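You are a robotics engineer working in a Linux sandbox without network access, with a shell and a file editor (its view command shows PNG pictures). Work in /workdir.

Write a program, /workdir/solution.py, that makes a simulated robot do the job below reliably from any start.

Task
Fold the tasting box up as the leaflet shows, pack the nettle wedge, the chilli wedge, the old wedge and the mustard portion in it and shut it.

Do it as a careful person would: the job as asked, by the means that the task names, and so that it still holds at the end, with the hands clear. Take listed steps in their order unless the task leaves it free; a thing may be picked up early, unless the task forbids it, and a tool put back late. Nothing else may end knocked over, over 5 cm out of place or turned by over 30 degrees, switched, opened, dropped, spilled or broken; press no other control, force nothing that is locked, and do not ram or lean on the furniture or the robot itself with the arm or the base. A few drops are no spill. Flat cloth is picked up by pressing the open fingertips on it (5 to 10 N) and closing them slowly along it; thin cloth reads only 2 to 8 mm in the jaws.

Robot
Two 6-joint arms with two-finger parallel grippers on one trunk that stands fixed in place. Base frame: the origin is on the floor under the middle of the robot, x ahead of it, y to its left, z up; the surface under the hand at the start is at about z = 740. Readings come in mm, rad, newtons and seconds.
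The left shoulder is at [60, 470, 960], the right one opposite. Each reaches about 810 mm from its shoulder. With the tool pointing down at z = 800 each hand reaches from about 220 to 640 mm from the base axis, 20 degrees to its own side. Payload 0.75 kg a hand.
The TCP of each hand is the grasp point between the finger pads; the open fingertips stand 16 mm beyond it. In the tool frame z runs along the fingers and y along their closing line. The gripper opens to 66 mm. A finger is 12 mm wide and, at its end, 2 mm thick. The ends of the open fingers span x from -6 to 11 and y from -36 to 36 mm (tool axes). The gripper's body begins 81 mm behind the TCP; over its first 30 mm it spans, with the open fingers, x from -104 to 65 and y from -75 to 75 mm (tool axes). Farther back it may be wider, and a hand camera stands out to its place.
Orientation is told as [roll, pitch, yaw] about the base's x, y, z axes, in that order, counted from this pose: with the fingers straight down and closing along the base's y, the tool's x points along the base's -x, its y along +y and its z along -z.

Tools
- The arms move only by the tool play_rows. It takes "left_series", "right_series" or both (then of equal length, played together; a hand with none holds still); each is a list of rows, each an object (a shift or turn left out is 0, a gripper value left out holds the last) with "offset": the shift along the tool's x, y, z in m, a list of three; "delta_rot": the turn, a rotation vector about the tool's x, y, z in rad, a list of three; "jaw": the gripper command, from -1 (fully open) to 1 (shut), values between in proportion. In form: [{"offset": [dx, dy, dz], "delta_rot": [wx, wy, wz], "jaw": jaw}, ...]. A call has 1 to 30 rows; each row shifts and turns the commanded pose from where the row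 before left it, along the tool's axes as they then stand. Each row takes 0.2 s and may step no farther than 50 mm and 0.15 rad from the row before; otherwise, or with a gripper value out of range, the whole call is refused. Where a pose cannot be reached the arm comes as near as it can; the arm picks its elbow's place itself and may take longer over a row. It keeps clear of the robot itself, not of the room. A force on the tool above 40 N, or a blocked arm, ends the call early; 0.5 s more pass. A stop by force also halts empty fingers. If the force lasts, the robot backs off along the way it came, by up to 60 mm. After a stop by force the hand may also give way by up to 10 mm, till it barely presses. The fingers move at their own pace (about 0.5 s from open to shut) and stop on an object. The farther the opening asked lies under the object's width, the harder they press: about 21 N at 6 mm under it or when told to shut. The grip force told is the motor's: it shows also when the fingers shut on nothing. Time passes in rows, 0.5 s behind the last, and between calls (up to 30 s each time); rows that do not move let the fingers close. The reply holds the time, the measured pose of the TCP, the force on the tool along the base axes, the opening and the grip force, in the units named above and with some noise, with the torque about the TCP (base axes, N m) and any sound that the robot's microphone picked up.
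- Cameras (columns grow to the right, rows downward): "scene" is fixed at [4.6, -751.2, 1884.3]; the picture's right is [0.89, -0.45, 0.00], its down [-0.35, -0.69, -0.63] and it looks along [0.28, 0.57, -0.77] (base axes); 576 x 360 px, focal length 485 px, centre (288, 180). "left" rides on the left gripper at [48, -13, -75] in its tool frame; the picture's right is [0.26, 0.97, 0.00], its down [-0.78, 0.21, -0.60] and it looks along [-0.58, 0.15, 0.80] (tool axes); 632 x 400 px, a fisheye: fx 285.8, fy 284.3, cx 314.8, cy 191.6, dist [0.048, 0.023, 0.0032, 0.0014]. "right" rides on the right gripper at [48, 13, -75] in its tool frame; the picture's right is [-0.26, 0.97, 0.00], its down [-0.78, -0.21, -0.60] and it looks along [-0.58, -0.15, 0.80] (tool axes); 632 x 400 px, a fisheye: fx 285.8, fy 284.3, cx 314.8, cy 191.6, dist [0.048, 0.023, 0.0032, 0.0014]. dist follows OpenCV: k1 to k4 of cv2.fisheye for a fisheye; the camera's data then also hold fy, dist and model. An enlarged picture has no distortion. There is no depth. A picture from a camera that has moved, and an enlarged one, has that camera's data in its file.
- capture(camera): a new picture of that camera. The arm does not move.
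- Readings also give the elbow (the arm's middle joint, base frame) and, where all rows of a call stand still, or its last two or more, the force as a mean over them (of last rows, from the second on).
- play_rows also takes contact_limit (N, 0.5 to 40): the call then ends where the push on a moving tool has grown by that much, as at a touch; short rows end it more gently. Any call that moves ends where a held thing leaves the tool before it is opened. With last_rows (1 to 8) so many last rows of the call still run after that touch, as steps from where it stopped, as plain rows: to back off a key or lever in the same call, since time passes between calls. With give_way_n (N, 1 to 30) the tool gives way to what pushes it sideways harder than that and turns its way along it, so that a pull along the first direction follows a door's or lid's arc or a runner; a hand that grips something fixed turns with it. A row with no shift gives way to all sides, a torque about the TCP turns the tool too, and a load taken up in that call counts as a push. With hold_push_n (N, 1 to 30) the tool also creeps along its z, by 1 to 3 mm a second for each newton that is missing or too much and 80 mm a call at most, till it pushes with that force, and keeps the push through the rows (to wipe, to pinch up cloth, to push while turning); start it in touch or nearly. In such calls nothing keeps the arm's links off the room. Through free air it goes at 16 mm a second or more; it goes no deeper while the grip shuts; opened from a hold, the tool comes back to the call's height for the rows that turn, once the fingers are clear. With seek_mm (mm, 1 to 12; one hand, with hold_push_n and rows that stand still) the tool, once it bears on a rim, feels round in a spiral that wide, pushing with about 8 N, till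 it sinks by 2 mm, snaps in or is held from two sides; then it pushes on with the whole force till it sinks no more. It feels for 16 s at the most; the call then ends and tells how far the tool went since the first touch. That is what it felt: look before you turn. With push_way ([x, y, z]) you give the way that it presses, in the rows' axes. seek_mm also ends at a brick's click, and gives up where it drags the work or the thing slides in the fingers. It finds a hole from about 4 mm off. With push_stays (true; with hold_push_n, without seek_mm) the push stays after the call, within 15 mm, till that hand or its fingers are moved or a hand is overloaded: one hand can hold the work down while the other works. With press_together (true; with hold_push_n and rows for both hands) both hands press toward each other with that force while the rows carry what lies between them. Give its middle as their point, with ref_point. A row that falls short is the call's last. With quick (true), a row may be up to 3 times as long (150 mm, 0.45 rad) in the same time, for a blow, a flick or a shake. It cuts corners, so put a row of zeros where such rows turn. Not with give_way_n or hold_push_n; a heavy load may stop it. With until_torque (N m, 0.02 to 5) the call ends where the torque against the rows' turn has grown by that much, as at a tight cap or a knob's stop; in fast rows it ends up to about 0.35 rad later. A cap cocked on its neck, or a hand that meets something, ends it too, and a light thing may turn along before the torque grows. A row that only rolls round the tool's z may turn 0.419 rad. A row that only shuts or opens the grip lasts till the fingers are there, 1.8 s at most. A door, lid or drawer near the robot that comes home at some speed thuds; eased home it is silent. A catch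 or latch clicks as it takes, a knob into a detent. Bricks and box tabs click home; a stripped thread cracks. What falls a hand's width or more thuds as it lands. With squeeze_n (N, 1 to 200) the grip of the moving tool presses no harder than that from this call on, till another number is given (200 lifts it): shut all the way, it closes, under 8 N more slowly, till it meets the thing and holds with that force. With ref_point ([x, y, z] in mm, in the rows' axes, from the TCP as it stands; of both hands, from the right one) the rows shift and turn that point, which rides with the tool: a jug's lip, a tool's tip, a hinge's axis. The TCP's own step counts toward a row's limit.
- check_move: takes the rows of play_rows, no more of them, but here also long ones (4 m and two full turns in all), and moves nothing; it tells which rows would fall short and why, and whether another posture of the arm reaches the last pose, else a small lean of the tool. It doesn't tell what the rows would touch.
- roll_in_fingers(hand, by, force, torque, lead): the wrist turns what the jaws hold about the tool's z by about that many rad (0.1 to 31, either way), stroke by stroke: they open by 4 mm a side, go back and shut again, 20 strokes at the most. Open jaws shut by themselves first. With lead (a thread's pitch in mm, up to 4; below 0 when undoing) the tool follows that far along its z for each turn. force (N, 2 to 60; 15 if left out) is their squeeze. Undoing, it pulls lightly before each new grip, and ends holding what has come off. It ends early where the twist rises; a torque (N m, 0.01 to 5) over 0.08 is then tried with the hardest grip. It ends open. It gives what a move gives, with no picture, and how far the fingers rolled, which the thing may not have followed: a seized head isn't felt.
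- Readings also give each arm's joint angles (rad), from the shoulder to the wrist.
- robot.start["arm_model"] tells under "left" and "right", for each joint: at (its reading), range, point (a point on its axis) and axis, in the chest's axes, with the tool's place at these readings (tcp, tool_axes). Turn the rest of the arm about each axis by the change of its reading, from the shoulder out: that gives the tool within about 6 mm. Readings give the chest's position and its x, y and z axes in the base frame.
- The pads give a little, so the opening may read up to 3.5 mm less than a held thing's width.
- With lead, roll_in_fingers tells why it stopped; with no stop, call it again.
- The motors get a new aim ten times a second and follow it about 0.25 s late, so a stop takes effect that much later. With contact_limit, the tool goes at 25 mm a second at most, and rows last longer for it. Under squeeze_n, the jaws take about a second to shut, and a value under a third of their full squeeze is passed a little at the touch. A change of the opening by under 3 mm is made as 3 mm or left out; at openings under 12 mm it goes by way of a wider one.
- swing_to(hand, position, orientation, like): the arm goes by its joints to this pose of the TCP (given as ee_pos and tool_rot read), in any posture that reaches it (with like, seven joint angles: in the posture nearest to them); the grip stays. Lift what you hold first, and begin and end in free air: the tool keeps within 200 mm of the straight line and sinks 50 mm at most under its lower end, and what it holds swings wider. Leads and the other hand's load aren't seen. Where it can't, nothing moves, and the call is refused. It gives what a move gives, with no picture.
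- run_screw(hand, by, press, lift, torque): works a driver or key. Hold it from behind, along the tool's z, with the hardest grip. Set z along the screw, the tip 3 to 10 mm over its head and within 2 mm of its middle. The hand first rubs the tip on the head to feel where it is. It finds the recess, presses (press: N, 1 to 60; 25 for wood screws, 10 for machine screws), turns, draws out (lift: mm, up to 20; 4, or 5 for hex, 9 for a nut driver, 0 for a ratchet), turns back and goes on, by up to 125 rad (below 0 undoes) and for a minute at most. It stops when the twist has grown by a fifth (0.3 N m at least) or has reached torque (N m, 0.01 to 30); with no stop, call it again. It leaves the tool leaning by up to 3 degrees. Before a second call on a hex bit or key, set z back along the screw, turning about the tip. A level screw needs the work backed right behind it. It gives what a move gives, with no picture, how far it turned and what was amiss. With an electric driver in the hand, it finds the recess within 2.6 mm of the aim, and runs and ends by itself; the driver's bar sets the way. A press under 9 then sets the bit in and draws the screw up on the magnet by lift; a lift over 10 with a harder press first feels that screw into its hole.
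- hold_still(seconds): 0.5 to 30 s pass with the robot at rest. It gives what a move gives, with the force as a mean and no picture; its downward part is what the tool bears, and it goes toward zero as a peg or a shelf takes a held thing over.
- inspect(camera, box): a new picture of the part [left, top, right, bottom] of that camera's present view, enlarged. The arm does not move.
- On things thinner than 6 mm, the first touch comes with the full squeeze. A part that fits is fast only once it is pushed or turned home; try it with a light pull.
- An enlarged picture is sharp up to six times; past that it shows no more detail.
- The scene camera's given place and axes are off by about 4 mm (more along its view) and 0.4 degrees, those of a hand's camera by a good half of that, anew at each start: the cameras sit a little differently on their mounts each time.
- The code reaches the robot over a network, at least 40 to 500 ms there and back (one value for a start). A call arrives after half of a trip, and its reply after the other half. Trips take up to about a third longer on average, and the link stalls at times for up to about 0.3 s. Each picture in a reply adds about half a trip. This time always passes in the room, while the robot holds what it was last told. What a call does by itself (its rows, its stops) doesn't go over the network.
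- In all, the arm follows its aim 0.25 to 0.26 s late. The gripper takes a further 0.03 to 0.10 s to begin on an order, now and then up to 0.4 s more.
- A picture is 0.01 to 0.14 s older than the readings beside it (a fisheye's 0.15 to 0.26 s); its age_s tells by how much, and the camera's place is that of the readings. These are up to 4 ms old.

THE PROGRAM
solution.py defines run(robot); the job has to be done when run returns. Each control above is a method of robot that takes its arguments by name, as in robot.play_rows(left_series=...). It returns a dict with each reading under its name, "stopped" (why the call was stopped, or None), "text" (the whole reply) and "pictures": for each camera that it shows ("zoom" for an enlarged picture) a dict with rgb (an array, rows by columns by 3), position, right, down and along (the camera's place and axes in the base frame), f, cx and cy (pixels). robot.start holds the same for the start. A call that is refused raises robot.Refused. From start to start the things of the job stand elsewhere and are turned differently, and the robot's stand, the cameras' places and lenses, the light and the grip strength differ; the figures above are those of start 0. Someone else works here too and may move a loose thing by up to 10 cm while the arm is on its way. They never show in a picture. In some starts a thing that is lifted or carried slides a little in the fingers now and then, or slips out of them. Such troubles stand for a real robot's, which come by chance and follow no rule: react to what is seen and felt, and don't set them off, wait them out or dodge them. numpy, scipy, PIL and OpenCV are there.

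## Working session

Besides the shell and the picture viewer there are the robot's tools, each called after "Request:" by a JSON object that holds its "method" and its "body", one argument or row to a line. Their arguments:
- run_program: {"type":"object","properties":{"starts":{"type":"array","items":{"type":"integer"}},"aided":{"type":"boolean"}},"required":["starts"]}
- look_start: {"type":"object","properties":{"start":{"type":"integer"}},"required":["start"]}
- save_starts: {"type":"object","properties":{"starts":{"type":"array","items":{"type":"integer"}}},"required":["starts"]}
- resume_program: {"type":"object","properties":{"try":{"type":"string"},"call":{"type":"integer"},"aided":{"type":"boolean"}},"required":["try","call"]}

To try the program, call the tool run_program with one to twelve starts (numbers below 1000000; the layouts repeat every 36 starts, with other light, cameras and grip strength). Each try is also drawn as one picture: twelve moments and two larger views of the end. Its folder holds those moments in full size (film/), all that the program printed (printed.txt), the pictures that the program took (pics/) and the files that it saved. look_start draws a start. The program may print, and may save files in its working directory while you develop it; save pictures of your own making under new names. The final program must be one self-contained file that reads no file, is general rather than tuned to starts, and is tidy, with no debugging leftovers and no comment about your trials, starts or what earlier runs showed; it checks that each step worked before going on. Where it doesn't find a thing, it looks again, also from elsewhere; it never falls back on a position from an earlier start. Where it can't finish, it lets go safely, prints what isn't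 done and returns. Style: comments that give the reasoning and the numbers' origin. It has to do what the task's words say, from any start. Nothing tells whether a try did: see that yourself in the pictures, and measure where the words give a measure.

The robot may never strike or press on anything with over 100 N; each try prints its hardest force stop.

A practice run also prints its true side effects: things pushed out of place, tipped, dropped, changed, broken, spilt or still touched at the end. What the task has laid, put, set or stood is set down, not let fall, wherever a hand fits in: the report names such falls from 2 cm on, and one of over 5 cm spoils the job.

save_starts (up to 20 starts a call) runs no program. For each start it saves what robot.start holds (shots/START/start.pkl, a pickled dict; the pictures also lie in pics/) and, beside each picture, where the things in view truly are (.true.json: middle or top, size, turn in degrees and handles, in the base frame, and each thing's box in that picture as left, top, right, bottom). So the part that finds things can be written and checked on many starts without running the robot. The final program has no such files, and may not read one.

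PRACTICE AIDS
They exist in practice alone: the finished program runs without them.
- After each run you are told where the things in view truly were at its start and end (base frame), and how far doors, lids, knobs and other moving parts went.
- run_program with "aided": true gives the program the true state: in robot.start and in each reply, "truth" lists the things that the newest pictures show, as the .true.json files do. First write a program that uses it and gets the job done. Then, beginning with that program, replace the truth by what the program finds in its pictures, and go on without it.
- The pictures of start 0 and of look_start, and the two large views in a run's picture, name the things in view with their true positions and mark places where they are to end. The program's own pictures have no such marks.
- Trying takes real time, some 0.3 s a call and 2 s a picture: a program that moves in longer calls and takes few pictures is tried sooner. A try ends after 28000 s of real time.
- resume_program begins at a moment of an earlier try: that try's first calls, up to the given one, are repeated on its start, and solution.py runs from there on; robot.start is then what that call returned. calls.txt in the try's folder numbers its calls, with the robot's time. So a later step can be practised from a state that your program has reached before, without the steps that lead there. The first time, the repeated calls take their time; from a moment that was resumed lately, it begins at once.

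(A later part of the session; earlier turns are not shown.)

```bash
cd /workdir; ls; ls dev dev/src dev/exp
```

```text
__pycache__
dev
pics
runs
shots
solution.py
start0
dev:
build.sh
cal1.pkl
cal1.py
cal2.py
cal3.py
cal4.pkl
cal4.py
exp
geom.py
gripviews.pkl
k1.py
kin0.py
lag1.py
lag2.py
lag3.py
lib0.py
list_starts.py
load.py
m0.png
m1.png
m2.png
plot.py
rect0.py
servo1.py
servo2.py
snaps.py
src
t1.py
t2.py
top.py
v.png
v2.png
vis0.py

dev/exp:
e1.py
e10.py
e11.py
e12.py
e13.py
e14.py
e15.py
e2.py
e3.py
e4.py
e5.py
e6.py
e7.py
e8.py
e9.py

dev/src:
10_base.py
20_arm.py
30_vision.py
35_box.py
40_blank.py
50_robot.py
80_tmp.py
90_dev.py
```

```bash
cd /workdir/dev; cat src/10_base.py src/20_arm.py src/30_vision.py src/35_box.py
```

```text
"""Fold the tasting box, pack it and shut it."""
import cv2
import numpy as np
from scipy.ndimage import map_coordinates
from scipy.spatial.transform import Rotation

TABLE = 740.0            # height of the table top (mm), from the task sheet
UP = np.array([0.0, 0.0, 1.0])
rad, deg = np.radians, np.degrees


class Trouble(Exception):
    """A step did not work, and trying again would not help."""


# ---------------------------------------------------------------------------------------------
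# Poses are 4 x 4 matrices in mm.
# ---------------------------------------------------------------------------------------------

def vec(*a):
    return np.array(a, float)


def unit(v):
    v = np.asarray(v, float)
    return v / (np.linalg.norm(v, axis=-1, keepdims=True) + 1e-12)


def turn(w):
    """Rotation matrix of a rotation vector."""
    return cv2.Rodrigues(np.array(w, float))[0]


def turn_of(R):
    return Rotation.from_matrix(R).as_rotvec()


def pose(p=(0, 0, 0), R=None):
    T = np.eye(4)
    T[:3, 3] = p
    if R is not None:
        T[:3, :3] = R
    return T


def inverse(T):
    return pose(-T[:3, :3].T @ T[:3, 3], T[:3, :3].T)


def apply(T, X):
    return np.asarray(X, float) @ T[:3, :3].T + T[:3, 3]


def about(point, w):
    """The turn by the rotation vector w about a point."""
    R = turn(w)
    return pose(point - R @ point, R)


def small(x, point=np.zeros(3)):
    """A correction of x[:3] mm and x[3:] degrees about a point."""
    return pose(x[:3]) @ about(point, rad(x[3:]))


def flat(x, y, yaw):
    """The frame of something that lies on the table."""
    return pose((x, y, TABLE), turn(UP * yaw))


def between(A, B, s):
    return pose(A[:3, 3] + s * (B[:3, 3] - A[:3, 3]),
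                A[:3, :3] @ turn(s * turn_of(A[:3, :3].T @ B[:3, :3])))


def gap(A, B):
    """Distance (mm) and angle (rad) between two poses."""
    return (np.linalg.norm(A[:3, 3] - B[:3, 3]),
            np.linalg.norm(turn_of(A[:3, :3].T @ B[:3, :3])))


# ---------------------------------------------------------------------------------------------
# The arms
# ---------------------------------------------------------------------------------------------

HANDS = ("left", "right")
TOOL_DOWN = np.diag([-1.0, 1.0, -1.0])      # the tool's axes at roll = pitch = yaw = 0
UPPER_ARM = vec(59.5, 0, 300)               # link lengths, from robot.start["arm_model"]
FOREARM, WRIST_TO_TCP = 300.0, 199.8
Q_MIN = vec(-3.054, -1.815, 0.035, -3.054, -1.833, -3.054)
Q_MAX = vec(3.054, 1.222, 3.107, 3.054, 2.199, 3.054)
TIP = vec(2.5, 0, 16)                       # middle of the shut fingertips, in the tool frame
# Each joint sags under the weight that it bears, and stops short of its command by its friction,
# which grows with that weight. The numbers are fitted to the joints' readings in free air; with
# them in the command, the tool's error falls from 8 mm to 1 mm.
WEIGHTS = vec(2.26 / 300, 4.66 / 300, 1.0)            # of elbow, wrist (per mm) and hand
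SAG = rad([0, 0.13, 0.13, 0.45, 0.33, 0])             # per unit of their moment
FRICTION, FRICTION_BY_SAG = rad([0.26, 0.16, 0.17, 0.07, 0.05, 0.31]), 0.47
STIFFNESS = 1000 * vec(90, 265, 240, 55, 100, 30)     # N mm per rad, from pressing on a table


def about_y(a):
    c, s = np.cos(a), np.sin(a)
    return np.array([[c, 0, s], [0, 1, 0], [-s, 0, c]])


def about_z(a):
    c, s = np.cos(a), np.sin(a)
    return np.array([[c, -s, 0], [s, c, 0], [0, 0, 1]])


class Arm:
    """Kinematics and state of one arm.

    `nominal` poses are those that the robot reads and is commanded in. True poses follow from
    them by `error`: six joint offsets, the pose of the arm's foot and that of its camera.
    """

    def __init__(self, name, start):
        self.name = name
        self.side = 1 if name == "left" else -1
        self.shoulder = vec(60, 470 * self.side, 960)
        self.signs = vec(-self.side, 1, 1, -self.side, 1, -self.side)
        self.error = np.zeros(18)
        self.read(start)
        self.mount = inverse(self.nominal(self.q)) @ camera_pose(start["pictures"][name])
        self.bias = np.zeros(6)             # what the command has to make up for besides sag
        self.jaw = 66.0
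        self.restart(self.nominal(self.q), self.q)

    def restart(self, command, aim):
        self.command = command              # the pose that the robot adds the next row to
        self.aim = aim                      # where the joints are meant to be
        self.push = np.zeros(3)             # the force that the fingertips are meant to push with
        self.strain = np.zeros(6)           # how far the command lies beyond the aim for that
        self.way = np.zeros(6)              # the way each joint last went, -1 to 1

    def read(self, reply):
        name = self.name
        R = Rotation.from_euler("xyz", reply[name + "_tool_rot"]).as_matrix() @ TOOL_DOWN
        joints = np.array(reply[name + "_joint angles"])[[0, 1, 3, 4, 5, 6]] * self.signs
        # The pose is read more finely than the joints, but fixes them badly near a singularity.
        q = self.joints_for(pose(reply[name + "_ee_pos"], R), joints)
        self.q = q if q is not None and np.abs(q - joints).max() < 0.005 else joints
        self.width = reply[name + "_gripper_width"]
        self.force = np.array(reply[name + "_wrist_force"])

    def links(self, q):
        """Elbow, wrist and the tool's axes."""
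        A = about_z(q[0]) @ about_y(q[1])
        B = A @ about_y(q[2])
        elbow = self.shoulder + A @ UPPER_ARM
        return elbow, elbow + B[:, 2] * FOREARM, B @ about_z(q[3]) @ about_y(q[4]) @ about_z(q[5])

    def nominal(self, q):
        _, wrist, R = self.links(q)
        return pose(wrist + R[:, 2] * WRIST_TO_TCP, R)

    def joints_for(self, T, near):
        """Elbow-up joints for a nominal pose, the wrist as near as can be to `near`."""
        w = T[:3, 3] - WRIST_TO_TCP * T[:3, 2] - self.shoulder
        upper, crook = np.linalg.norm(UPPER_ARM), np.arctan2(UPPER_ARM[0], UPPER_ARM[2])
        c = (w @ w - upper ** 2 - FOREARM ** 2) / (2 * upper * FOREARM)
        if abs(c) > 1:
            return None
        bend = np.arccos(c)
        q1 = np.arctan2(w[1], w[0])
        q2 = (np.arctan2(np.hypot(w[0], w[1]), w[2]) - crook
              - np.arctan2(FOREARM * np.sin(bend), upper + FOREARM * c))
        q3 = bend + crook
        M = (about_z(q1) @ about_y(q2 + q3)).T @ T[:3, :3]
        both = [vec(q1, q2, q3, np.arctan2(s * M[1, 2], s * M[0, 2]),
                    s * np.arccos(np.clip(M[2, 2], -1, 1)), np.arctan2(s * M[2, 1], -s * M[2, 0]))
                for s in (1, -1)]
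        return both[0] if near is None else min(both, key=lambda q: np.abs(q - near).sum())

    def tool(self, q=None, error=None):
        """The tool's true pose."""
        e = self.error if error is None else error
        return small(e[6:12], self.shoulder) @ self.nominal((self.q if q is None else q) + rad(e[:6]))

    def camera(self, q, error=None):
        e = self.error if error is None else error
        return self.tool(q, e) @ self.mount @ small(e[12:])

    def tip(self):
        return apply(self.tool(), TIP)

    def solve(self, T, near=None):
        """The joints, as they are read, that put the tool truly at T; None if there are none."""
        offsets = rad(self.error[:6])
        q = self.joints_for(inverse(small(self.error[6:12], self.shoulder)) @ T,
                            None if near is None else near + offsets)
        if q is None:
            return None
        q = q - offsets
        # With the elbow straighter than 0.2 rad, the allowance for friction would be out of reach.
        fits = (q > Q_MIN + 0.03).all() and (q < Q_MAX - 0.03).all() and q[2] > 0.4
        return q if fits else None

    def loads(self, q, push):
        """How far the joints give under the arm's weight, and under a push of the fingertips."""
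        def energies(q):
            elbow, wrist, R = self.links(q)
            tip = wrist + R @ (TIP + UP * WRIST_TO_TCP)
            return vec(WEIGHTS @ (elbow[2], wrist[2], R[2, 2]), tip @ push)

        slopes = (np.array([energies(q + d) for d in np.eye(6) * 1e-4]) - energies(q)) / 1e-4
        return slopes[:, 0] * SAG, slopes[:, 1] / STIFFNESS

    def row(self, q, jaw=None, push=None):
        """The row that takes the joints to q, and pushes there. It moves the book-keeping on."""
        self.push = np.zeros(3) if push is None else push
        sag, strain = self.loads(q, self.push)
        self.way = np.clip(self.way + (q + strain - self.aim - self.strain) / rad(0.08), -1, 1)
        self.aim, self.strain = q, strain
        friction = FRICTION + FRICTION_BY_SAG * np.abs(sag + strain)
        command = self.nominal(q + sag + strain + friction * self.way + self.bias)
        step = inverse(self.command) @ command
        self.command = command
        row = {"offset": (step[:3, 3] / 1000).tolist(), "delta_rot": turn_of(step[:3, :3]).tolist()}
        if jaw is not None and jaw != self.jaw:
            self.jaw = jaw
            row["jaw"] = float(np.clip(1 - jaw / 33, -1, 1))
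        return row


# ---------------------------------------------------------------------------------------------
# Pictures
# ---------------------------------------------------------------------------------------------

def camera_pose(picture):
    R = np.stack([picture["right"], picture["down"], picture["along"]], 1)
    return pose(picture["position"], Rotation.from_matrix(R).as_matrix())


class View:
    """A picture, the true pose T of its camera, and the colour measures taken from it."""

    def __init__(self, picture, T):
        self.lens = {k: picture[k] for k in ("f", "fy", "cx", "cy", "dist") if k in picture}
        self.T = T
        self.rgb = cv2.GaussianBlur(picture["rgb"].astype(np.float32), (0, 0), 0.7)
        self.light = self.rgb.sum(2)
        # Red against green: brown card reads about +0.06, the green table -0.12, greys near 0.
        self.red = (self.rgb[..., 0] - self.rgb[..., 1]) / (self.light + 30)

    def project(self, X, T=None):
        T = self.T if T is None else T
        Y = (X - T[:3, 3]) @ T[:3, :3]
        lens = self.lens
        if lens.get("dist") is not None:
            r = np.hypot(Y[..., 0], Y[..., 1]) + 1e-9
            t = np.arctan2(r, Y[..., 2])
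            s = t * np.polyval(np.r_[lens["dist"][::-1], 1], t * t) / r
        else:
            s = 1 / np.maximum(Y[..., 2], 1.0)
        return np.stack([lens["f"] * Y[..., 0] * s + lens["cx"],
                         lens.get("fy", lens["f"]) * Y[..., 1] * s + lens["cy"]], -1)

    def sample(self, image, px):
        """The image's values at pixels; nan outside it."""
        return map_coordinates(image, [px[..., 1] - 0.5, px[..., 0] - 0.5], order=1, cval=np.nan)


# ---------------------------------------------------------------------------------------------
# The box as a set of hinged panels
# ---------------------------------------------------------------------------------------------
# The box frame has its origin on the table under the middle of the box's floor. Its u axis
# points away from the robot and v to the robot's left, where the front wall is. The sizes are
# measured in pictures of the flat blank.

CARD = 2.8               # thickness of the card (mm); it hinges about its middle
U, V = vec(1, 0, 0), vec(0, 1, 0)


def crease(origin, out):
    """The frame of a crease: x points out along its flat panel, y along the crease, z up."""
    return pose(origin, np.stack([out, np.cross(UP, out), UP], 1))


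class Panel:
    def __init__(self, parent, at, out, corners):
        self.parent = parent
        self.crease = crease((*at, 0), out)
        self.corners = np.c_[corners, np.zeros(len(corners))]
        self.length = ((self.corners - self.crease[:3, 3]) @ out).max()


def strip(*half):
    """An outline that is the same on both sides of the v axis."""
    return list(half) + [(-u, v) for u, v in half[::-1]]


PANELS = {
    "floor": Panel(None, (0, 0), V, strip((91.5, -96.5), (91.5, 96.5))),
    "front": Panel("floor", (0, 96.5), V, strip((91.5, 96.5), (91.5, 149.6))),
    "top": Panel("front", (0, 149.6), V, strip((89, 149.6), (89, 156.4))),
    "inner": Panel("top", (0, 156.4), V, strip((89, 156.4), (86.5, 209.4))),
    "back": Panel("floor", (0, -96.5), -V, strip((91.5, -149.5), (91.5, -96.5))),
    "lid": Panel("back", (0, -149.5), -V, strip((87, -332.7), (87, -149.5))),
    "flap": Panel("lid", (0, -332.7), -V, strip((70.5, -377.3), (82.5, -332.7))),
}
for where, s in (("near", -1), ("far", 1)):
    PANELS[where + " side"] = Panel("floor", (91.5 * s, 0), U * s, np.multiply(
        [(91.5, -93.2), (145, -93.2), (145, 93.2), (91.5, 93.2)], (s, 1)))
    for end, t in (("front", 1), ("back", -1)):
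        PANELS[f"{where} {end} ear"] = Panel(where + " side", (118 * s, 93.2 * t), V * t, np.multiply(
            [(94, 93.2), (143.2, 93.2), (143.2, 133.5), (133, 153.5), (94, 153.5)], (s, t)))
    PANELS[where + " wing"] = Panel("lid", (87 * s, -240), U * s, np.multiply(
        [(87, -326), (132.4, -307.6), (132.4, -203), (122, -184), (112, -170), (100, -158),
         (87, -154.3)], (s, 1)))


def folded(angles):
    """For each panel, the move from its place in the flat blank to where the angles put it."""
    moves = {None: np.eye(4)}
    for name, panel in PANELS.items():
        hinge = panel.crease[:3, 3] + UP * CARD / 2
        moves[name] = moves[panel.parent] @ about(hinge, -panel.crease[:3, 1] * rad(angles.get(name, 0)))
    return moves
```

```bash
cd /workdir/dev; cat src/50_robot.py
```

```text
# ---------------------------------------------------------------------------------------------
# Moving and looking
# ---------------------------------------------------------------------------------------------

def grip_axes(pointing, closing):
    """The tool's axes with the fingers pointing one way and closing along (nearly) another."""
    z = unit(pointing)
    y = unit(closing - z * (np.asarray(closing) @ z))
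    return np.stack([np.cross(y, z), y, z], 1)


def tip_at(point, R, tip=TIP):
    """The tool's pose that puts a point of the fingers at a point."""
    return pose(np.asarray(point, float) - R @ tip, R)


class Rig:
    """The robot, with its errors taken out."""

    def __init__(self, robot):
        self.robot = robot
        self.arms = {hand: Arm(hand, robot.start) for hand in HANDS}
        self.scene_picture = robot.start["pictures"]["scene"]
        self.scene = camera_pose(self.scene_picture)

    def note(self, reply):
        for arm in self.arms.values():
            arm.read(reply)
        return reply

    def swing(self, hand, T):
        """Go to T through free air. Afterwards the robot's own command is known exactly."""
        arm = self.arms[hand]
        q = arm.solve(T)
        goal = arm.nominal(q + arm.loads(q, np.zeros(3))[0] + arm.bias)
        angles = Rotation.from_matrix(goal[:3, :3] @ TOOL_DOWN).as_euler("xyz")
        like = np.insert(q * arm.signs, 2, 0.0)
        self.note(self.robot.swing_to(hand=hand, position=goal[:3, 3].tolist(),
                                      orientation=angles.tolist(), like=like.tolist()))
        arm.restart(goal, q)

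    def play(self, tracks, **options):
        """Play one track of (joints, jaw) for each hand named; the shorter one waits at its end."""
        count = max(len(track) for track in tracks.values())
        for first in range(0, count, 30):
            series = {}
            for hand, track in tracks.items():
                steps = [track[min(i, len(track) - 1)] for i in range(first, min(first + 30, count))]
                series[hand + "_series"] = [self.arms[hand].row(*step) for step in steps]
            reply = self.note(self.robot.play_rows(**series, **options))
            short = [reply[key] for key in reply if "out of reach" in key]
            if reply["stopped"] or short:
                for hand in tracks:         # after a stop the command is the measured pose
                    arm = self.arms[hand]
                    arm.restart(arm.nominal(arm.q), arm.q)
                raise Trouble("a move was stopped: " + str(reply["stopped"] or short))
        return reply

    def track(self, hand, goals, step=30.0, jaw=None):
        """Joints along straight lines through the goals, `step` mm of the fingertips to a row.

        A goal is a pose, or a pose with the jaws' opening and the force to push with there.
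        """
        arm = self.arms[hand]
        q, shift = arm.aim, pose(TIP)
        last, pushed, track = arm.tool(q) @ shift, arm.push, []
        for goal in goals:
            goal, opening, push = goal if isinstance(goal, tuple) else (goal, jaw, np.zeros(3))
            goal = goal @ shift
            distance, angle = gap(last, goal)
            count = int(np.ceil(max(distance / step, angle / 0.11, np.linalg.norm(push - pushed) / 4, 1)))
            for s in np.arange(1, count + 1) / count:
                q = arm.solve(between(last, goal, s) @ inverse(shift), q)
                if q is None:
                    raise Trouble(f"the {hand} hand cannot reach {np.round(goal[:3, 3])}")
                track.append((q, opening, pushed + s * (push - pushed)))
            last, pushed = goal, push
        return track

    def joint_track(self, hand, poses, jaw=None):
        """Joints moving evenly through the poses: for free air, where it never meets a limit."""
        arm = self.arms[hand]
        last, track = arm.aim, []
        for goal in poses:
            q = arm.solve(goal)
            if q is None:
                raise Trouble(f"the {hand} hand cannot reach {np.round(goal[:3, 3])}")
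            way = [arm.nominal(last + (q - last) * s) for s in np.linspace(0, 1, 13)]
            distance, angle = 12 * np.max([gap(a, b) for a, b in zip(way, way[1:])], 0)
            count = max(1, int(np.ceil(max(distance / 35, angle / 0.11, np.abs(q - last).max() / 0.15))))
            track += [(last + (q - last) * (i + 1) / count, jaw) for i in range(count)]
            last = q
        return track

    def travel(self, hand, *poses, jaw=None):
        return self.play({hand: self.joint_track(hand, poses, jaw)})

    def go(self, hand, *poses, step=30.0, jaw=None, **options):
        return self.play({hand: self.track(hand, poses, step, jaw)}, **options)

    def go_both(self, left, right, step=30.0):
        return self.play({"left": self.track("left", left, step), "right": self.track("right", right, step)})

    def settle(self, hand, within=1.0, tries=4):
        """In free air, close in on the pose last aimed at, and learn the sag from what is left."""
        arm = self.arms[hand]
        for _ in range(tries):
            if np.linalg.norm(arm.tip() - apply(arm.tool(arm.aim), TIP)) < within:
                break
            miss = arm.aim - arm.q
            # A joint that has to go on the way it came only needs a little more command; one that
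            # has to go back has to cross its whole band of friction.
            arm.way = np.where(np.abs(miss) > rad(0.1), np.sign(miss), arm.way)
            arm.bias = np.clip(arm.bias + 0.5 * miss, -rad(1), rad(1))
            self.play({hand: [(arm.aim, None)] * 2})

    def look(self, hand):
        """A view from a hand's camera, once the arm is at rest."""
        self.note(self.robot.hold_still(seconds=0.5))
        arm = self.arms[hand]
        return View(self.robot.capture(camera=hand)["pictures"][hand], arm.camera(arm.q))

    def overview(self, points=None):
        """A view from the scene camera, enlarged to the points if there are any."""
        if points is None:
            return View(self.robot.capture(camera="scene")["pictures"]["scene"], self.scene)
        px = View(self.scene_picture, self.scene).project(np.asarray(points))
        size = self.scene_picture["rgb"].shape[1::-1]
        low = np.clip(px.min(0) - 6, 0, np.subtract(size, 40))
        high = np.clip(px.max(0) + 6, low + 40, size)
        reply = self.robot.inspect(camera="scene", box=[int(v) for v in (*low, *high)])
        return View(reply["pictures"]["zoom"], self.scene)

    def rest_pose(self, hand):
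        """High up on the hand's own side, out of the scene camera's way."""
        return tip_at((330, 400 * self.arms[hand].side, 960), TOOL_DOWN)

    def calibration_poses(self, hand, blank):
        """Poses over the blank that move every joint and keep much of the outline in view."""
        arm = self.arms[hand]
        middle = apply(blank, (0, 40 if hand == "left" else -190, 0))
        poses = []
        # Tips' shift out from the robot and toward the hand's side, height, tilt toward the
        # other side, tilt away from the robot, and roll of the hand (degrees).
        for out, aside, height, across, away, roll in (
                (-70, 30, 190, 0, -15, 0), (-20, 60, 150, 35, -15, 30), (-60, 40, 110, 45, 0, 80),
                (10, 20, 130, 35, 10, 110), (-30, 20, 170, 10, 10, 60), (-90, -60, 120, 20, -20, 20),
                (-60, -40, 90, 35, -10, -35), (-20, -20, 140, 30, 10, -90), (-90, 50, 100, 5, -25, -30)):
            point = middle + (out, aside * arm.side, height)
            point[0] = np.clip(point[0], 310, 470)
            R = turn(rad([-across * arm.side, -away, 0])) @ about_z(rad(roll) * arm.side) @ TOOL_DOWN
            for _ in range(12):
                q = arm.solve(tip_at(point, R))
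                if q is not None and q[2] > 0.6:
                    poses.append(tip_at(point, R))
                    break
                point += 15 * unit((arm.shoulder - point) * (1, 1, 0))
        return poses

    def blank_views(self, blank):
        """Two enlarged scene views, one of each half of the blank."""
        corners = np.c_[OUTLINE, np.zeros(len(OUTLINE))]
        return [self.overview(apply(blank, part * (1.15, 1.1, 1)))
                for part in (corners[corners[:, 1] > -160], corners[corners[:, 1] < -90])]

    def find_blank(self):
        """The flat blank's place, from the scene camera."""
        score, place = search_blank([self.overview()])
        if score < 0.35:
            raise Trouble("the flat blank is not to be seen")
        return fit_blank(self.blank_views(flat(*place)), place)[0]

    def calibrate(self):
        """Learn the arms' and cameras' errors from views of the flat blank; gives its place."""
        for hand in HANDS:
            self.swing(hand, self.rest_pose(hand))
        for _ in range(3):
            place = self.find_blank()
            blank = flat(*place)
            shots = [(None, None, view, lock_on(view, blank)) for view in self.blank_views(blank)]
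            for hand, arm in self.arms.items():
                for T in self.calibration_poses(hand, blank):
                    self.travel(hand, T)
                    view = self.look(hand)
                    shots.append((hand, arm.q, view, lock_on(view, blank)))
                self.travel(hand, self.rest_pose(hand))
            # The views only belong together if nobody has moved the blank meanwhile.
            if np.abs((self.find_blank() - place) * (1, 1, 300)).max() > 1.5:
                continue
            shots = [shot for shot in shots if shot[3] is not None]
            given = camera_pose(self.scene_picture)
            misfit, self.scene, place = adjust(self.arms, shots, given, place)
            shots = [shot for shot, m in zip(shots, misfit) if m < 0.8]
            if all(sum(shot[0] == hand for shot in shots) >= 5 for hand in HANDS):
                misfit, self.scene, place = adjust(self.arms, shots, given, place)
                print('cal', len(shots), np.round(misfit, 2), [np.round(a.error, 1) for a in self.arms.values()])
                return place
        raise Trouble("the arms could not be calibrated on the blank")
```

```bash
cd /workdir/dev; cat src/80_tmp.py src/90_dev.py; cat exp/e15.py; cat build.sh load.py snaps.py
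```

```text
def held(F, lean, tilt, toward, mount):
    """closing along F's x; body leaning toward -x by lean, and toward `toward` by tilt; big mount on that side if mount>0"""
    s = np.sign(F[:3, 1] @ toward)
    x = vec(0, -s * mount, 0)
    return F[:3, :3] @ about_y(-rad(lean)) @ turn(vec(-s * rad(tilt), 0, 0)) @ np.stack([x, np.cross(-UP, x), -UP], 1)
def finger(R, jaw=0, toward=UP):
    """lowest corner of the finger on the side `toward`"""
    return vec(3 - 7 * np.clip(R[2, 0] * 20, -1, 1), np.sign(R[:, 1] @ toward) * jaw / 2, 16)
def put(F, p, R, jaw=0, which=1):
    return tip_at(apply(F, p), R, finger(R, jaw, which * F[:3, 0]))
def against(rig, hand, goals, step, press):
    other = 'left' if hand == 'right' else 'right'; o = rig.arms[other]
    tk = rig.track(hand, goals, step)
    return rig.play({hand: tk, other: [(o.aim, None, -press * UP - p * (1, 1, 0)) for _, _, p in tk]})
def truthB(rig):
    b = rig.robot.truth['tasting box']; return flat(b['centre'][0], b['centre'][1], rad(b['yaw'] - 180))
def showf(rig, hand, F, tag):
    a = rig.arms[hand]; T = inverse(F) @ a.tool(); R = T[:3, :3]; X = vec(1, 0, 0)
    print(tag, 'in', apply(T, finger(R, a.width, -X)), 'out', apply(T, finger(R, a.width, X)), 'w', a.width, 'g', rig.robot.last[hand + '_grasp_force'], 'felt', F[:3, :3].T @ felt(a), tr(rig))
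def drag(rig, place, goal, press=8):
    spots = {'left': (20, 150), 'right': (30, -230)}
    R = {h: TOOL_DOWN @ about_z(0) for h in HANDS}
    def at(h, p, z): return tip_at(apply(flat(*p), (*spots[h], z)), about_z(p[2]) @ TOOL_DOWN)
    rig.play({h: rig.joint_track(h, [at(h, place, 70)], 30) for h in HANDS})
    rig.play({h: rig.track(h, [at(h, place, 14)], 20) + [] for h in HANDS})
    rig.play({h: rig.track(h, [at(h, place, 4), (at(h, place, CARD), 30, -press * UP)], 5) for h in HANDS})
    n = int(max(gap(at(h, place, 0), at(h, goal, 0))[0] for h in HANDS) / 8) + 1
    way = [place + (goal - place) * s for s in np.arange(1, n + 1) / n]
    pull = {h: 0.47 * press * unit((at(h, goal, 0) - at(h, place, 0))[:3, 3]) for h in HANDS}
    rig.play({h: rig.track(h, [(at(h, p, CARD), 30, pull[h] - press * UP) for p in way] + [(at(h, goal, CARD), 30, -press * UP), at(h, goal, CARD), at(h, goal, 80)], 20) for h in HANDS})
def placeof(B): return vec(B[0, 3], B[1, 3], np.arctan2(B[1, 0], B[0, 0]))
def relocate(rig, B, hand):
    v = rig.look(hand); place, n = fit_blank([v], placeof(B), (30, 12, 6, 3, 3)); print('   located', place[:2], round(deg(place[2]), 2), n, tr(rig)); return flat(*place)
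def straddle(rig, hand, B, C, length, tilt, mount, press=26, sq=13, top=30, quiet=False, lag=0.0):
    own = vec(0, rig.arms[hand].side, 0); F = B @ C
    at = lambda lean, z, w: put(F, (length + 3 - 65, 0, z), held(F, lean, tilt, own, mount), w, -1)
    show = (lambda t: None) if quiet else lambda t: showf(rig, hand, F, t)
    rig.travel(hand, at(-2.2, 70, 65), jaw=65); B = relocate(rig, B, hand); F = B @ C
    rig.go(hand, at(-2.2, 12, 65), step=20); rig.settle(hand, 0.8); show('above')
    rig.go(hand, at(-2.2, 4.3, 65), *[(at(-2.2, CARD, 65), 65, -8 * UP)] * 2, step=5); show('press')
    rig.go(hand, *[(at(-2.2, CARD, 63), 0, -8 * UP)] * 7, squeeze_n=5); show('touch')
    push = -press * UP
    rig.go(hand, (at(-0.5, CARD, 62), 0, -12 * UP), (at(0.5, CARD, 62), 0, push)); show('press')
    rig.go(hand, *[(at(0.5, CARD, 62), 0, push)] * 3, squeeze_n=sq); show('squeeze')
    for a in range(6, top + 1, 6):
        rig.go(hand, (at(a * (1 - lag) - 5.2, CARD, 62), 0, push), (at(a * (1 - lag) - 2.2, CARD, 62), 0, push), step=5); show(f'rot{a}')
        if rig.arms[hand].width < 45: break
    w = rig.arms[hand].width + 3.5
    rig.go(hand, (at(a / 3, CARD, 62), 0, push), *[(at(a / 3, CARD, w), w, push)] * 3, (at(a / 3, CARD, w), w, 0 * UP), at(a / 3, 40, w), step=15); showf(rig, hand, F, 'free')
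    rig.go(hand, at(0, 70, 66), jaw=66, squeeze_n=200)
    return B
def hold(rig, hand, B, at, out, jaw, tilt, mount, press):
    F = B @ crease((*at, 0), out); R = held(F, 0, tilt, vec(0, rig.arms[hand].side, 0), mount)
    p = lambda z: put(F, (0, 0, z), R)
    rig.travel(hand, p(90), jaw=jaw); rig.go(hand, p(14), step=20); rig.settle(hand, 1.0)
    rig.go(hand, p(4.3), *[(p(CARD), jaw, -press * UP)] * 2, step=5)
def unhold(rig, hand, up=90):
    a = rig.arms[hand]; T = a.tool(a.aim); rig.go(hand, T, pose(UP * up) @ T)
def felt(a):
    J = np.stack([a.loads(a.q, d)[1] for d in np.eye(3)], 1)
    w = STIFFNESS / STIFFNESS.max()
    return np.linalg.lstsq(J * w[:, None] ** 0.5, (a.aim + a.strain - a.q) * w ** 0.5, rcond=None)[0]
def overfold(rig, hand, F, length, start, tilt, mount, dwell=0, lean=-15, quiet=False, top=140):
    own = vec(0, rig.arms[hand].side, 0); R = held(F, lean, tilt, own, mount); r = length - 11
    show = (lambda t: None) if quiet else lambda t: showf(rig, hand, F, t)
    at = lambda x, z: put(F, (x, 0, z), R, 66, 1)
    def arc(a, r=r, f=0):
        c, s = np.cos(rad(a)), np.sin(rad(a))
        return (at(r * c + 1.4 * s, 1.4 + r * s - 1.4 * c), 66, f * (F[:3, :3] @ vec(-s, 0, c)))
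    edge = length * np.cos(rad(start))
    rig.travel(hand, at(edge + 8, 80), jaw=66); rig.go(hand, at(edge + 8, 4), step=20); rig.settle(hand); show('behind')
    rig.go(hand, arc(8, r - 2), arc(20, r - 6), arc(40, r - 6), arc(60, r - 4), step=5); show('60')
    rig.go(hand, arc(80, f=1), arc(100, f=2), arc(120, f=3), arc(top, f=4), step=5); show('top')
    f = 4
    for k in range(4):
        T = inverse(F) @ rig.arms[hand].tool(); p = apply(T, finger(T[:3, :3], 66, U)); a = deg(np.arctan2(p[2] - 1.4, p[0])) + 2
        if a > top - 2: break
        f += min(2, (top - a) * 0.25); rig.go(hand, arc(top, f=f)); show(f'more {a:.0f} {f:.1f}')
    if dwell: rig.note(rig.robot.hold_still(seconds=dwell))
    rig.go(hand, *[arc(b) for b in (120, 100, 80)], at(30, 90), step=10); showf(rig, hand, F, 'free')


# ======================= DEV ONLY =======================
import pickle, json, os
np.set_printoptions(precision=1, suppress=True, linewidth=220)
class Tap:
    def __init__(s, robot): s._r = robot; s.n = 0; s.last = robot.start; s.start = robot.start; s.Refused = robot.Refused; s.truth = {}; s.log = []; s.verbose = False
    def __getattr__(s, name):
        f = getattr(s._r, name)
        def call(**k):
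            s.n += 1
            r = f(**k)
            if 'left_ee_pos' in r: s.last = r
            for t in r.get('truth') or []: s.truth[t['name'].replace('tasting box ', '')] = dict(t, n=s.n)
            snd = [l for l in r['text'].split('\n') if 'sound' in l.lower() or 'heard' in l.lower() or 'click' in l.lower()]
            if snd or r['stopped']: print('   call', s.n, name, snd, r['stopped'])
            if 'out of reach' in r['text']: print('   call', s.n, [l for l in r['text'].split('\n') if 'truth' not in l and 'joint' not in l][:12], {a: b for a, b in k.items()} if s.verbose else '')
            return r
        return call
def checkpoint(obj, name, **extra):
    rig = getattr(obj, 'rig', obj); tap = rig.robot; rig.robot = None
    import sys, types; m = types.ModuleType(__name__); m.__dict__.update(globals()); sys.modules[__name__] = m
    pickle.dump((obj, tap.n, extra), open(f'ck_{name}.pkl', 'wb')); rig.robot = tap
    print(f'CHECKPOINT {name} call {tap.n}')
def restore(robot, path):
    class U(pickle.Unpickler):
        def find_class(s, m, n): return globals()[n] if n in globals() and 'numpy' not in m else super().find_class(m, n)
    obj, n, extra = U(open(path, 'rb')).load(); rig = getattr(obj, 'rig', obj); rig.robot = Tap(robot); rig.robot.n = n
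    for a in rig.arms.values():
        if not hasattr(a, 'strain'): a.strain = np.zeros(6)
        if not hasattr(a, 'bias'): a.bias = np.zeros(6)
        if not hasattr(a, 'push'): a.push = np.zeros(3)
    return obj, extra
SHORT = {'right side': 'nS', 'left side': 'fS', 'right front ear': 'nFE', 'left front ear': 'fFE', 'right back ear': 'nBE', 'left back ear': 'fBE', 'front wall': 'FW', 'wall top': 'WT', 'inner wall': 'IW', 'back wall': 'BW', 'lid': 'LID', 'right lid wing': 'nW', 'left lid wing': 'fW', 'lid flap': 'FL'}
def tr(rig):
    t = rig.robot.truth; b = t.get('tasting box')
    return (f"box {b['centre']} {(b['yaw'])%360-180:.0f} t{b['tilt']} " if b else '') + ' '.join(f"{v}={t[k]['now']:.0f}" + ('' if t[k]['n'] == rig.robot.n else '?') for k, v in SHORT.items() if k in t and abs(t[k]['now']) > 0.5)
def snap(rig, name, B, lo=(-170, -200, 0), hi=(170, 230, 130)):
    pts = apply(B, [(a, b, c) for a in (lo[0], hi[0]) for b in (lo[1], hi[1]) for c in (lo[2], hi[2])])
    v = rig.overview(pts); im = np.clip(v.rgb[..., ::-1], 0, 255).astype('u1').copy()
    cv2.putText(im, name, (4, 16), 0, 0.55, (0, 255, 255), 1); cv2.imwrite(f'snap_{rig.robot.n:04d}.png', im)
    return v
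def st(rig, hand, B, tag=''):
    a = rig.arms[hand]; Bi = inverse(B)
    print(tag, hand[0], 'aim', apply(Bi, apply(a.tool(a.aim), TIP)), 'tip', apply(Bi, a.tip()), 'w', a.width, 'F', B[:3, :3].T @ a.force, tr(rig))
TRUE = {'right side': 'near side', 'left side': 'far side', 'right front ear': 'near front ear', 'left front ear': 'far front ear', 'right back ear': 'near back ear', 'left back ear': 'far back ear', 'front wall': 'front', 'wall top': 'top', 'inner wall': 'inner', 'back wall': 'back', 'lid': 'lid', 'right lid wing': 'near wing', 'left lid wing': 'far wing', 'lid flap': 'flap'}
def true_angles(rig):
    t = rig.robot.truth; return {v: t[k]['now'] for k, v in TRUE.items() if k in t}
def hand_boxes(jaw):
    b = [('rail', (-22, -75, -98), (22, 75, -73)), ('mount', (-118, -25, -138), (-25, 25, -95)), ('cam', (20, -30, -97), (65, 30, -70)), ('wrist', (-35, -40, -230), (35, 40, -98))]
    for s in (1, -1):
        for z0, z1 in ((8, 16), (-2, 8), (-15, -2), (-30, -15), (-45, -30), (-73, -45)):
            f = min(1, (16 - (0.6 * z0 + 0.4 * z1)) / 73); y = sorted((s * jaw / 2, s * (jaw / 2 + 2 + 25 * f)))
            b.append(('finger' if z1 > -40 else 'fbase', (-4 - 26 * f, y[0], z0), (10 + 20 * f, y[1], z1)))
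    return [n for n, _, _ in b], np.array([l for _, l, _ in b], float), np.array([h for _, _, h in b], float)
_G = np.array([(a, b, c) for a in np.linspace(0, 1, 5) for b in np.linspace(0, 1, 5) for c in np.linspace(0, 1, 5) if sum(x in (0, 1) for x in (a, b, c)) >= 2])
def hand_points(jaw):
    n, lo, hi = hand_boxes(jaw); return np.repeat(n, len(_G)), (lo[:, None] + (hi - lo)[:, None] * _G).reshape(-1, 3)
def to_hand(T, jaw, P):
    n, lo, hi = hand_boxes(jaw); Q = apply(inverse(T), P)[:, None]; d = np.maximum(lo - Q, Q - hi)
    return n, np.linalg.norm(np.maximum(d, 0), axis=2) + np.minimum(d.max(2), 0)
def panel_points(B, angles):
    M = folded(angles); names, P = [], []
    for k, p in PANELS.items():
        c = p.corners + UP * 1.4
        if abs((M[k][2, 2]) - 1) < 1e-3 and abs(M[k][2, 3]) < 1: continue
        e = np.vstack([np.linspace(a, b, int(np.linalg.norm(b - a) / 6) + 2) for a, b in zip(c, np.roll(c, -1, 0))])
        e = np.vstack([e] + [c.mean(0) + (e[::2] - c.mean(0)) * f for f in (0.75, 0.5, 0.25)])
        P.append(apply(B @ M[k], e)); names += [k] * len(e)
    return np.array(names), (np.vstack(P) if P else np.zeros((0, 3)))
def clearances(rig, state, B=None, angles=None):
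    """state: hand -> (q, jaw, push)"""
    out = {}; T = {h: rig.arms[h].tool(state[h][0]) for h in HANDS}
    def put_(k, d): out[k] = min(out.get(k, 999), d)
    for h, o in (HANDS, HANDS[::-1]):
        n, P = hand_points(state[h][1]); P = apply(T[h], P)
        m, d = to_hand(T[o], state[o][1], P); i, j = np.unravel_index(d.argmin(), d.shape); put_(f'{h[0]}.{n[i]}-{o[0]}.{m[j]}', d.min())
        body = n != 'finger'; i = P[body, 2].argmin(); put_(f'{h[0]}.{n[body][i]}-table', P[body, 2].min() - TABLE)
        a = rig.arms[h]; C = apply(a.nominal(state[h][0] + sum(a.loads(state[h][0], state[h][2]))), hand_points(state[h][1])[1])
        put_(f'{h[0]}-platform', np.maximum(C[:, 0] - 180, C[:, 2] - 840).min())
        put_(f'{h[0]}-reach', 606 - np.linalg.norm(a.links(state[h][0])[1] - a.shoulder))
        if angles:
            pn, PP = panel_points(B, angles)
            if len(PP):
                m, d = to_hand(T[h], state[h][1], PP); d = d[:, [k != 'finger' for k in m]]; m = [k for k in m if k != 'finger']
                i, j = np.unravel_index(d.argmin(), d.shape); put_(f'{h[0]}.{m[j]}-{pn[i]}', d.min())
    return out
_play = Rig.play
def _checked(self, tracks, **options):
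    if getattr(self, 'watch', True) and isinstance(self.robot, Tap):
        worst = {}; st_ = {h: (a.aim, a.jaw, a.push) for h, a in self.arms.items()}
        B = truthB(self) if 'tasting box' in self.robot.truth else None; ang = true_angles(self) if B is not None else None
        for i in range(max(len(t) for t in tracks.values())):
            for h, t in tracks.items():
                s = t[min(i, len(t) - 1)]; st_[h] = (s[0], st_[h][1] if s[1] is None else s[1], s[2] if len(s) > 2 and s[2] is not None else np.zeros(3))
            for k, d in clearances(self, st_, B, ang).items(): worst[k] = min(worst.get(k, 999), d)
        bad = {k: round(d) for k, d in worst.items() if d < (12 if 'finger' not in k else 3)}
        if bad and bad != getattr(self, 'lastbad', None): print('   !! call', self.robot.n + 1, bad)
        self.lastbad = bad
    return _play(self, tracks, **options)
Rig.play = _checked
def run(robot):
    rig, ex = restore(robot, '/workdir/runs/035_start33/ck_side.pkl'); B = flat(420, 52.5, rad(-1))
    away = lambda u: B @ put(crease((u, 170, 0), U), (0, 0, 110), held(crease((0, 0, 0), U), 0, 40, V, -1))
    rig.travel('left', away(0))
    hold(rig, 'right', B, (0, 25), U, 40, 30, 1, 22)
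    rig.travel('left', away(100))
    overfold(rig, 'left', B @ crease((91.5, 43, 0), U), 53.5, 18, 42, -1, lean=-6, dwell=10, top=140)
    rig.travel('left', away(100), away(-100))
    overfold(rig, 'left', B @ crease((-91.5, 43, 0), -U), 53.5, 22, 42, -1, dwell=10, lean=-10, top=140)
    rig.travel('left', away(-100))
    snap(rig, 'near', B)
    checkpoint(rig, 'up', B=B)
#!/bin/bash
cd /workdir; cat dev/src/*.py $1 > solution.py; python3 -m py_compile solution.py
import glob, pickle, sys
for f in sorted(glob.glob('/workdir/dev/src/*.py')): exec(open(f).read())
class _R:
    start = {}; Refused = Exception
def load_ck(path):
    return restore(_R, path)
import sys,glob,cv2,numpy as np
exec(open('/workdir/dev/plot.py').read())
d=sys.argv[1] if len(sys.argv)>1 and sys.argv[1]!='-' else sorted(glob.glob('/workdir/runs/*'))[-1]
fs=sorted(glob.glob(d+'/snap_*.png')); fs=eval('fs['+sys.argv[2]+']') if len(sys.argv)>2 else fs
n=int(sys.argv[3]) if len(sys.argv)>3 else 3; w=int(sys.argv[4]) if len(sys.argv)>4 else 480
cv2.imwrite('/workdir/dev/v.png',grid([cv2.resize(cv2.imread(f),(w,w*5//8),interpolation=cv2.INTER_AREA) for f in fs],n))
```

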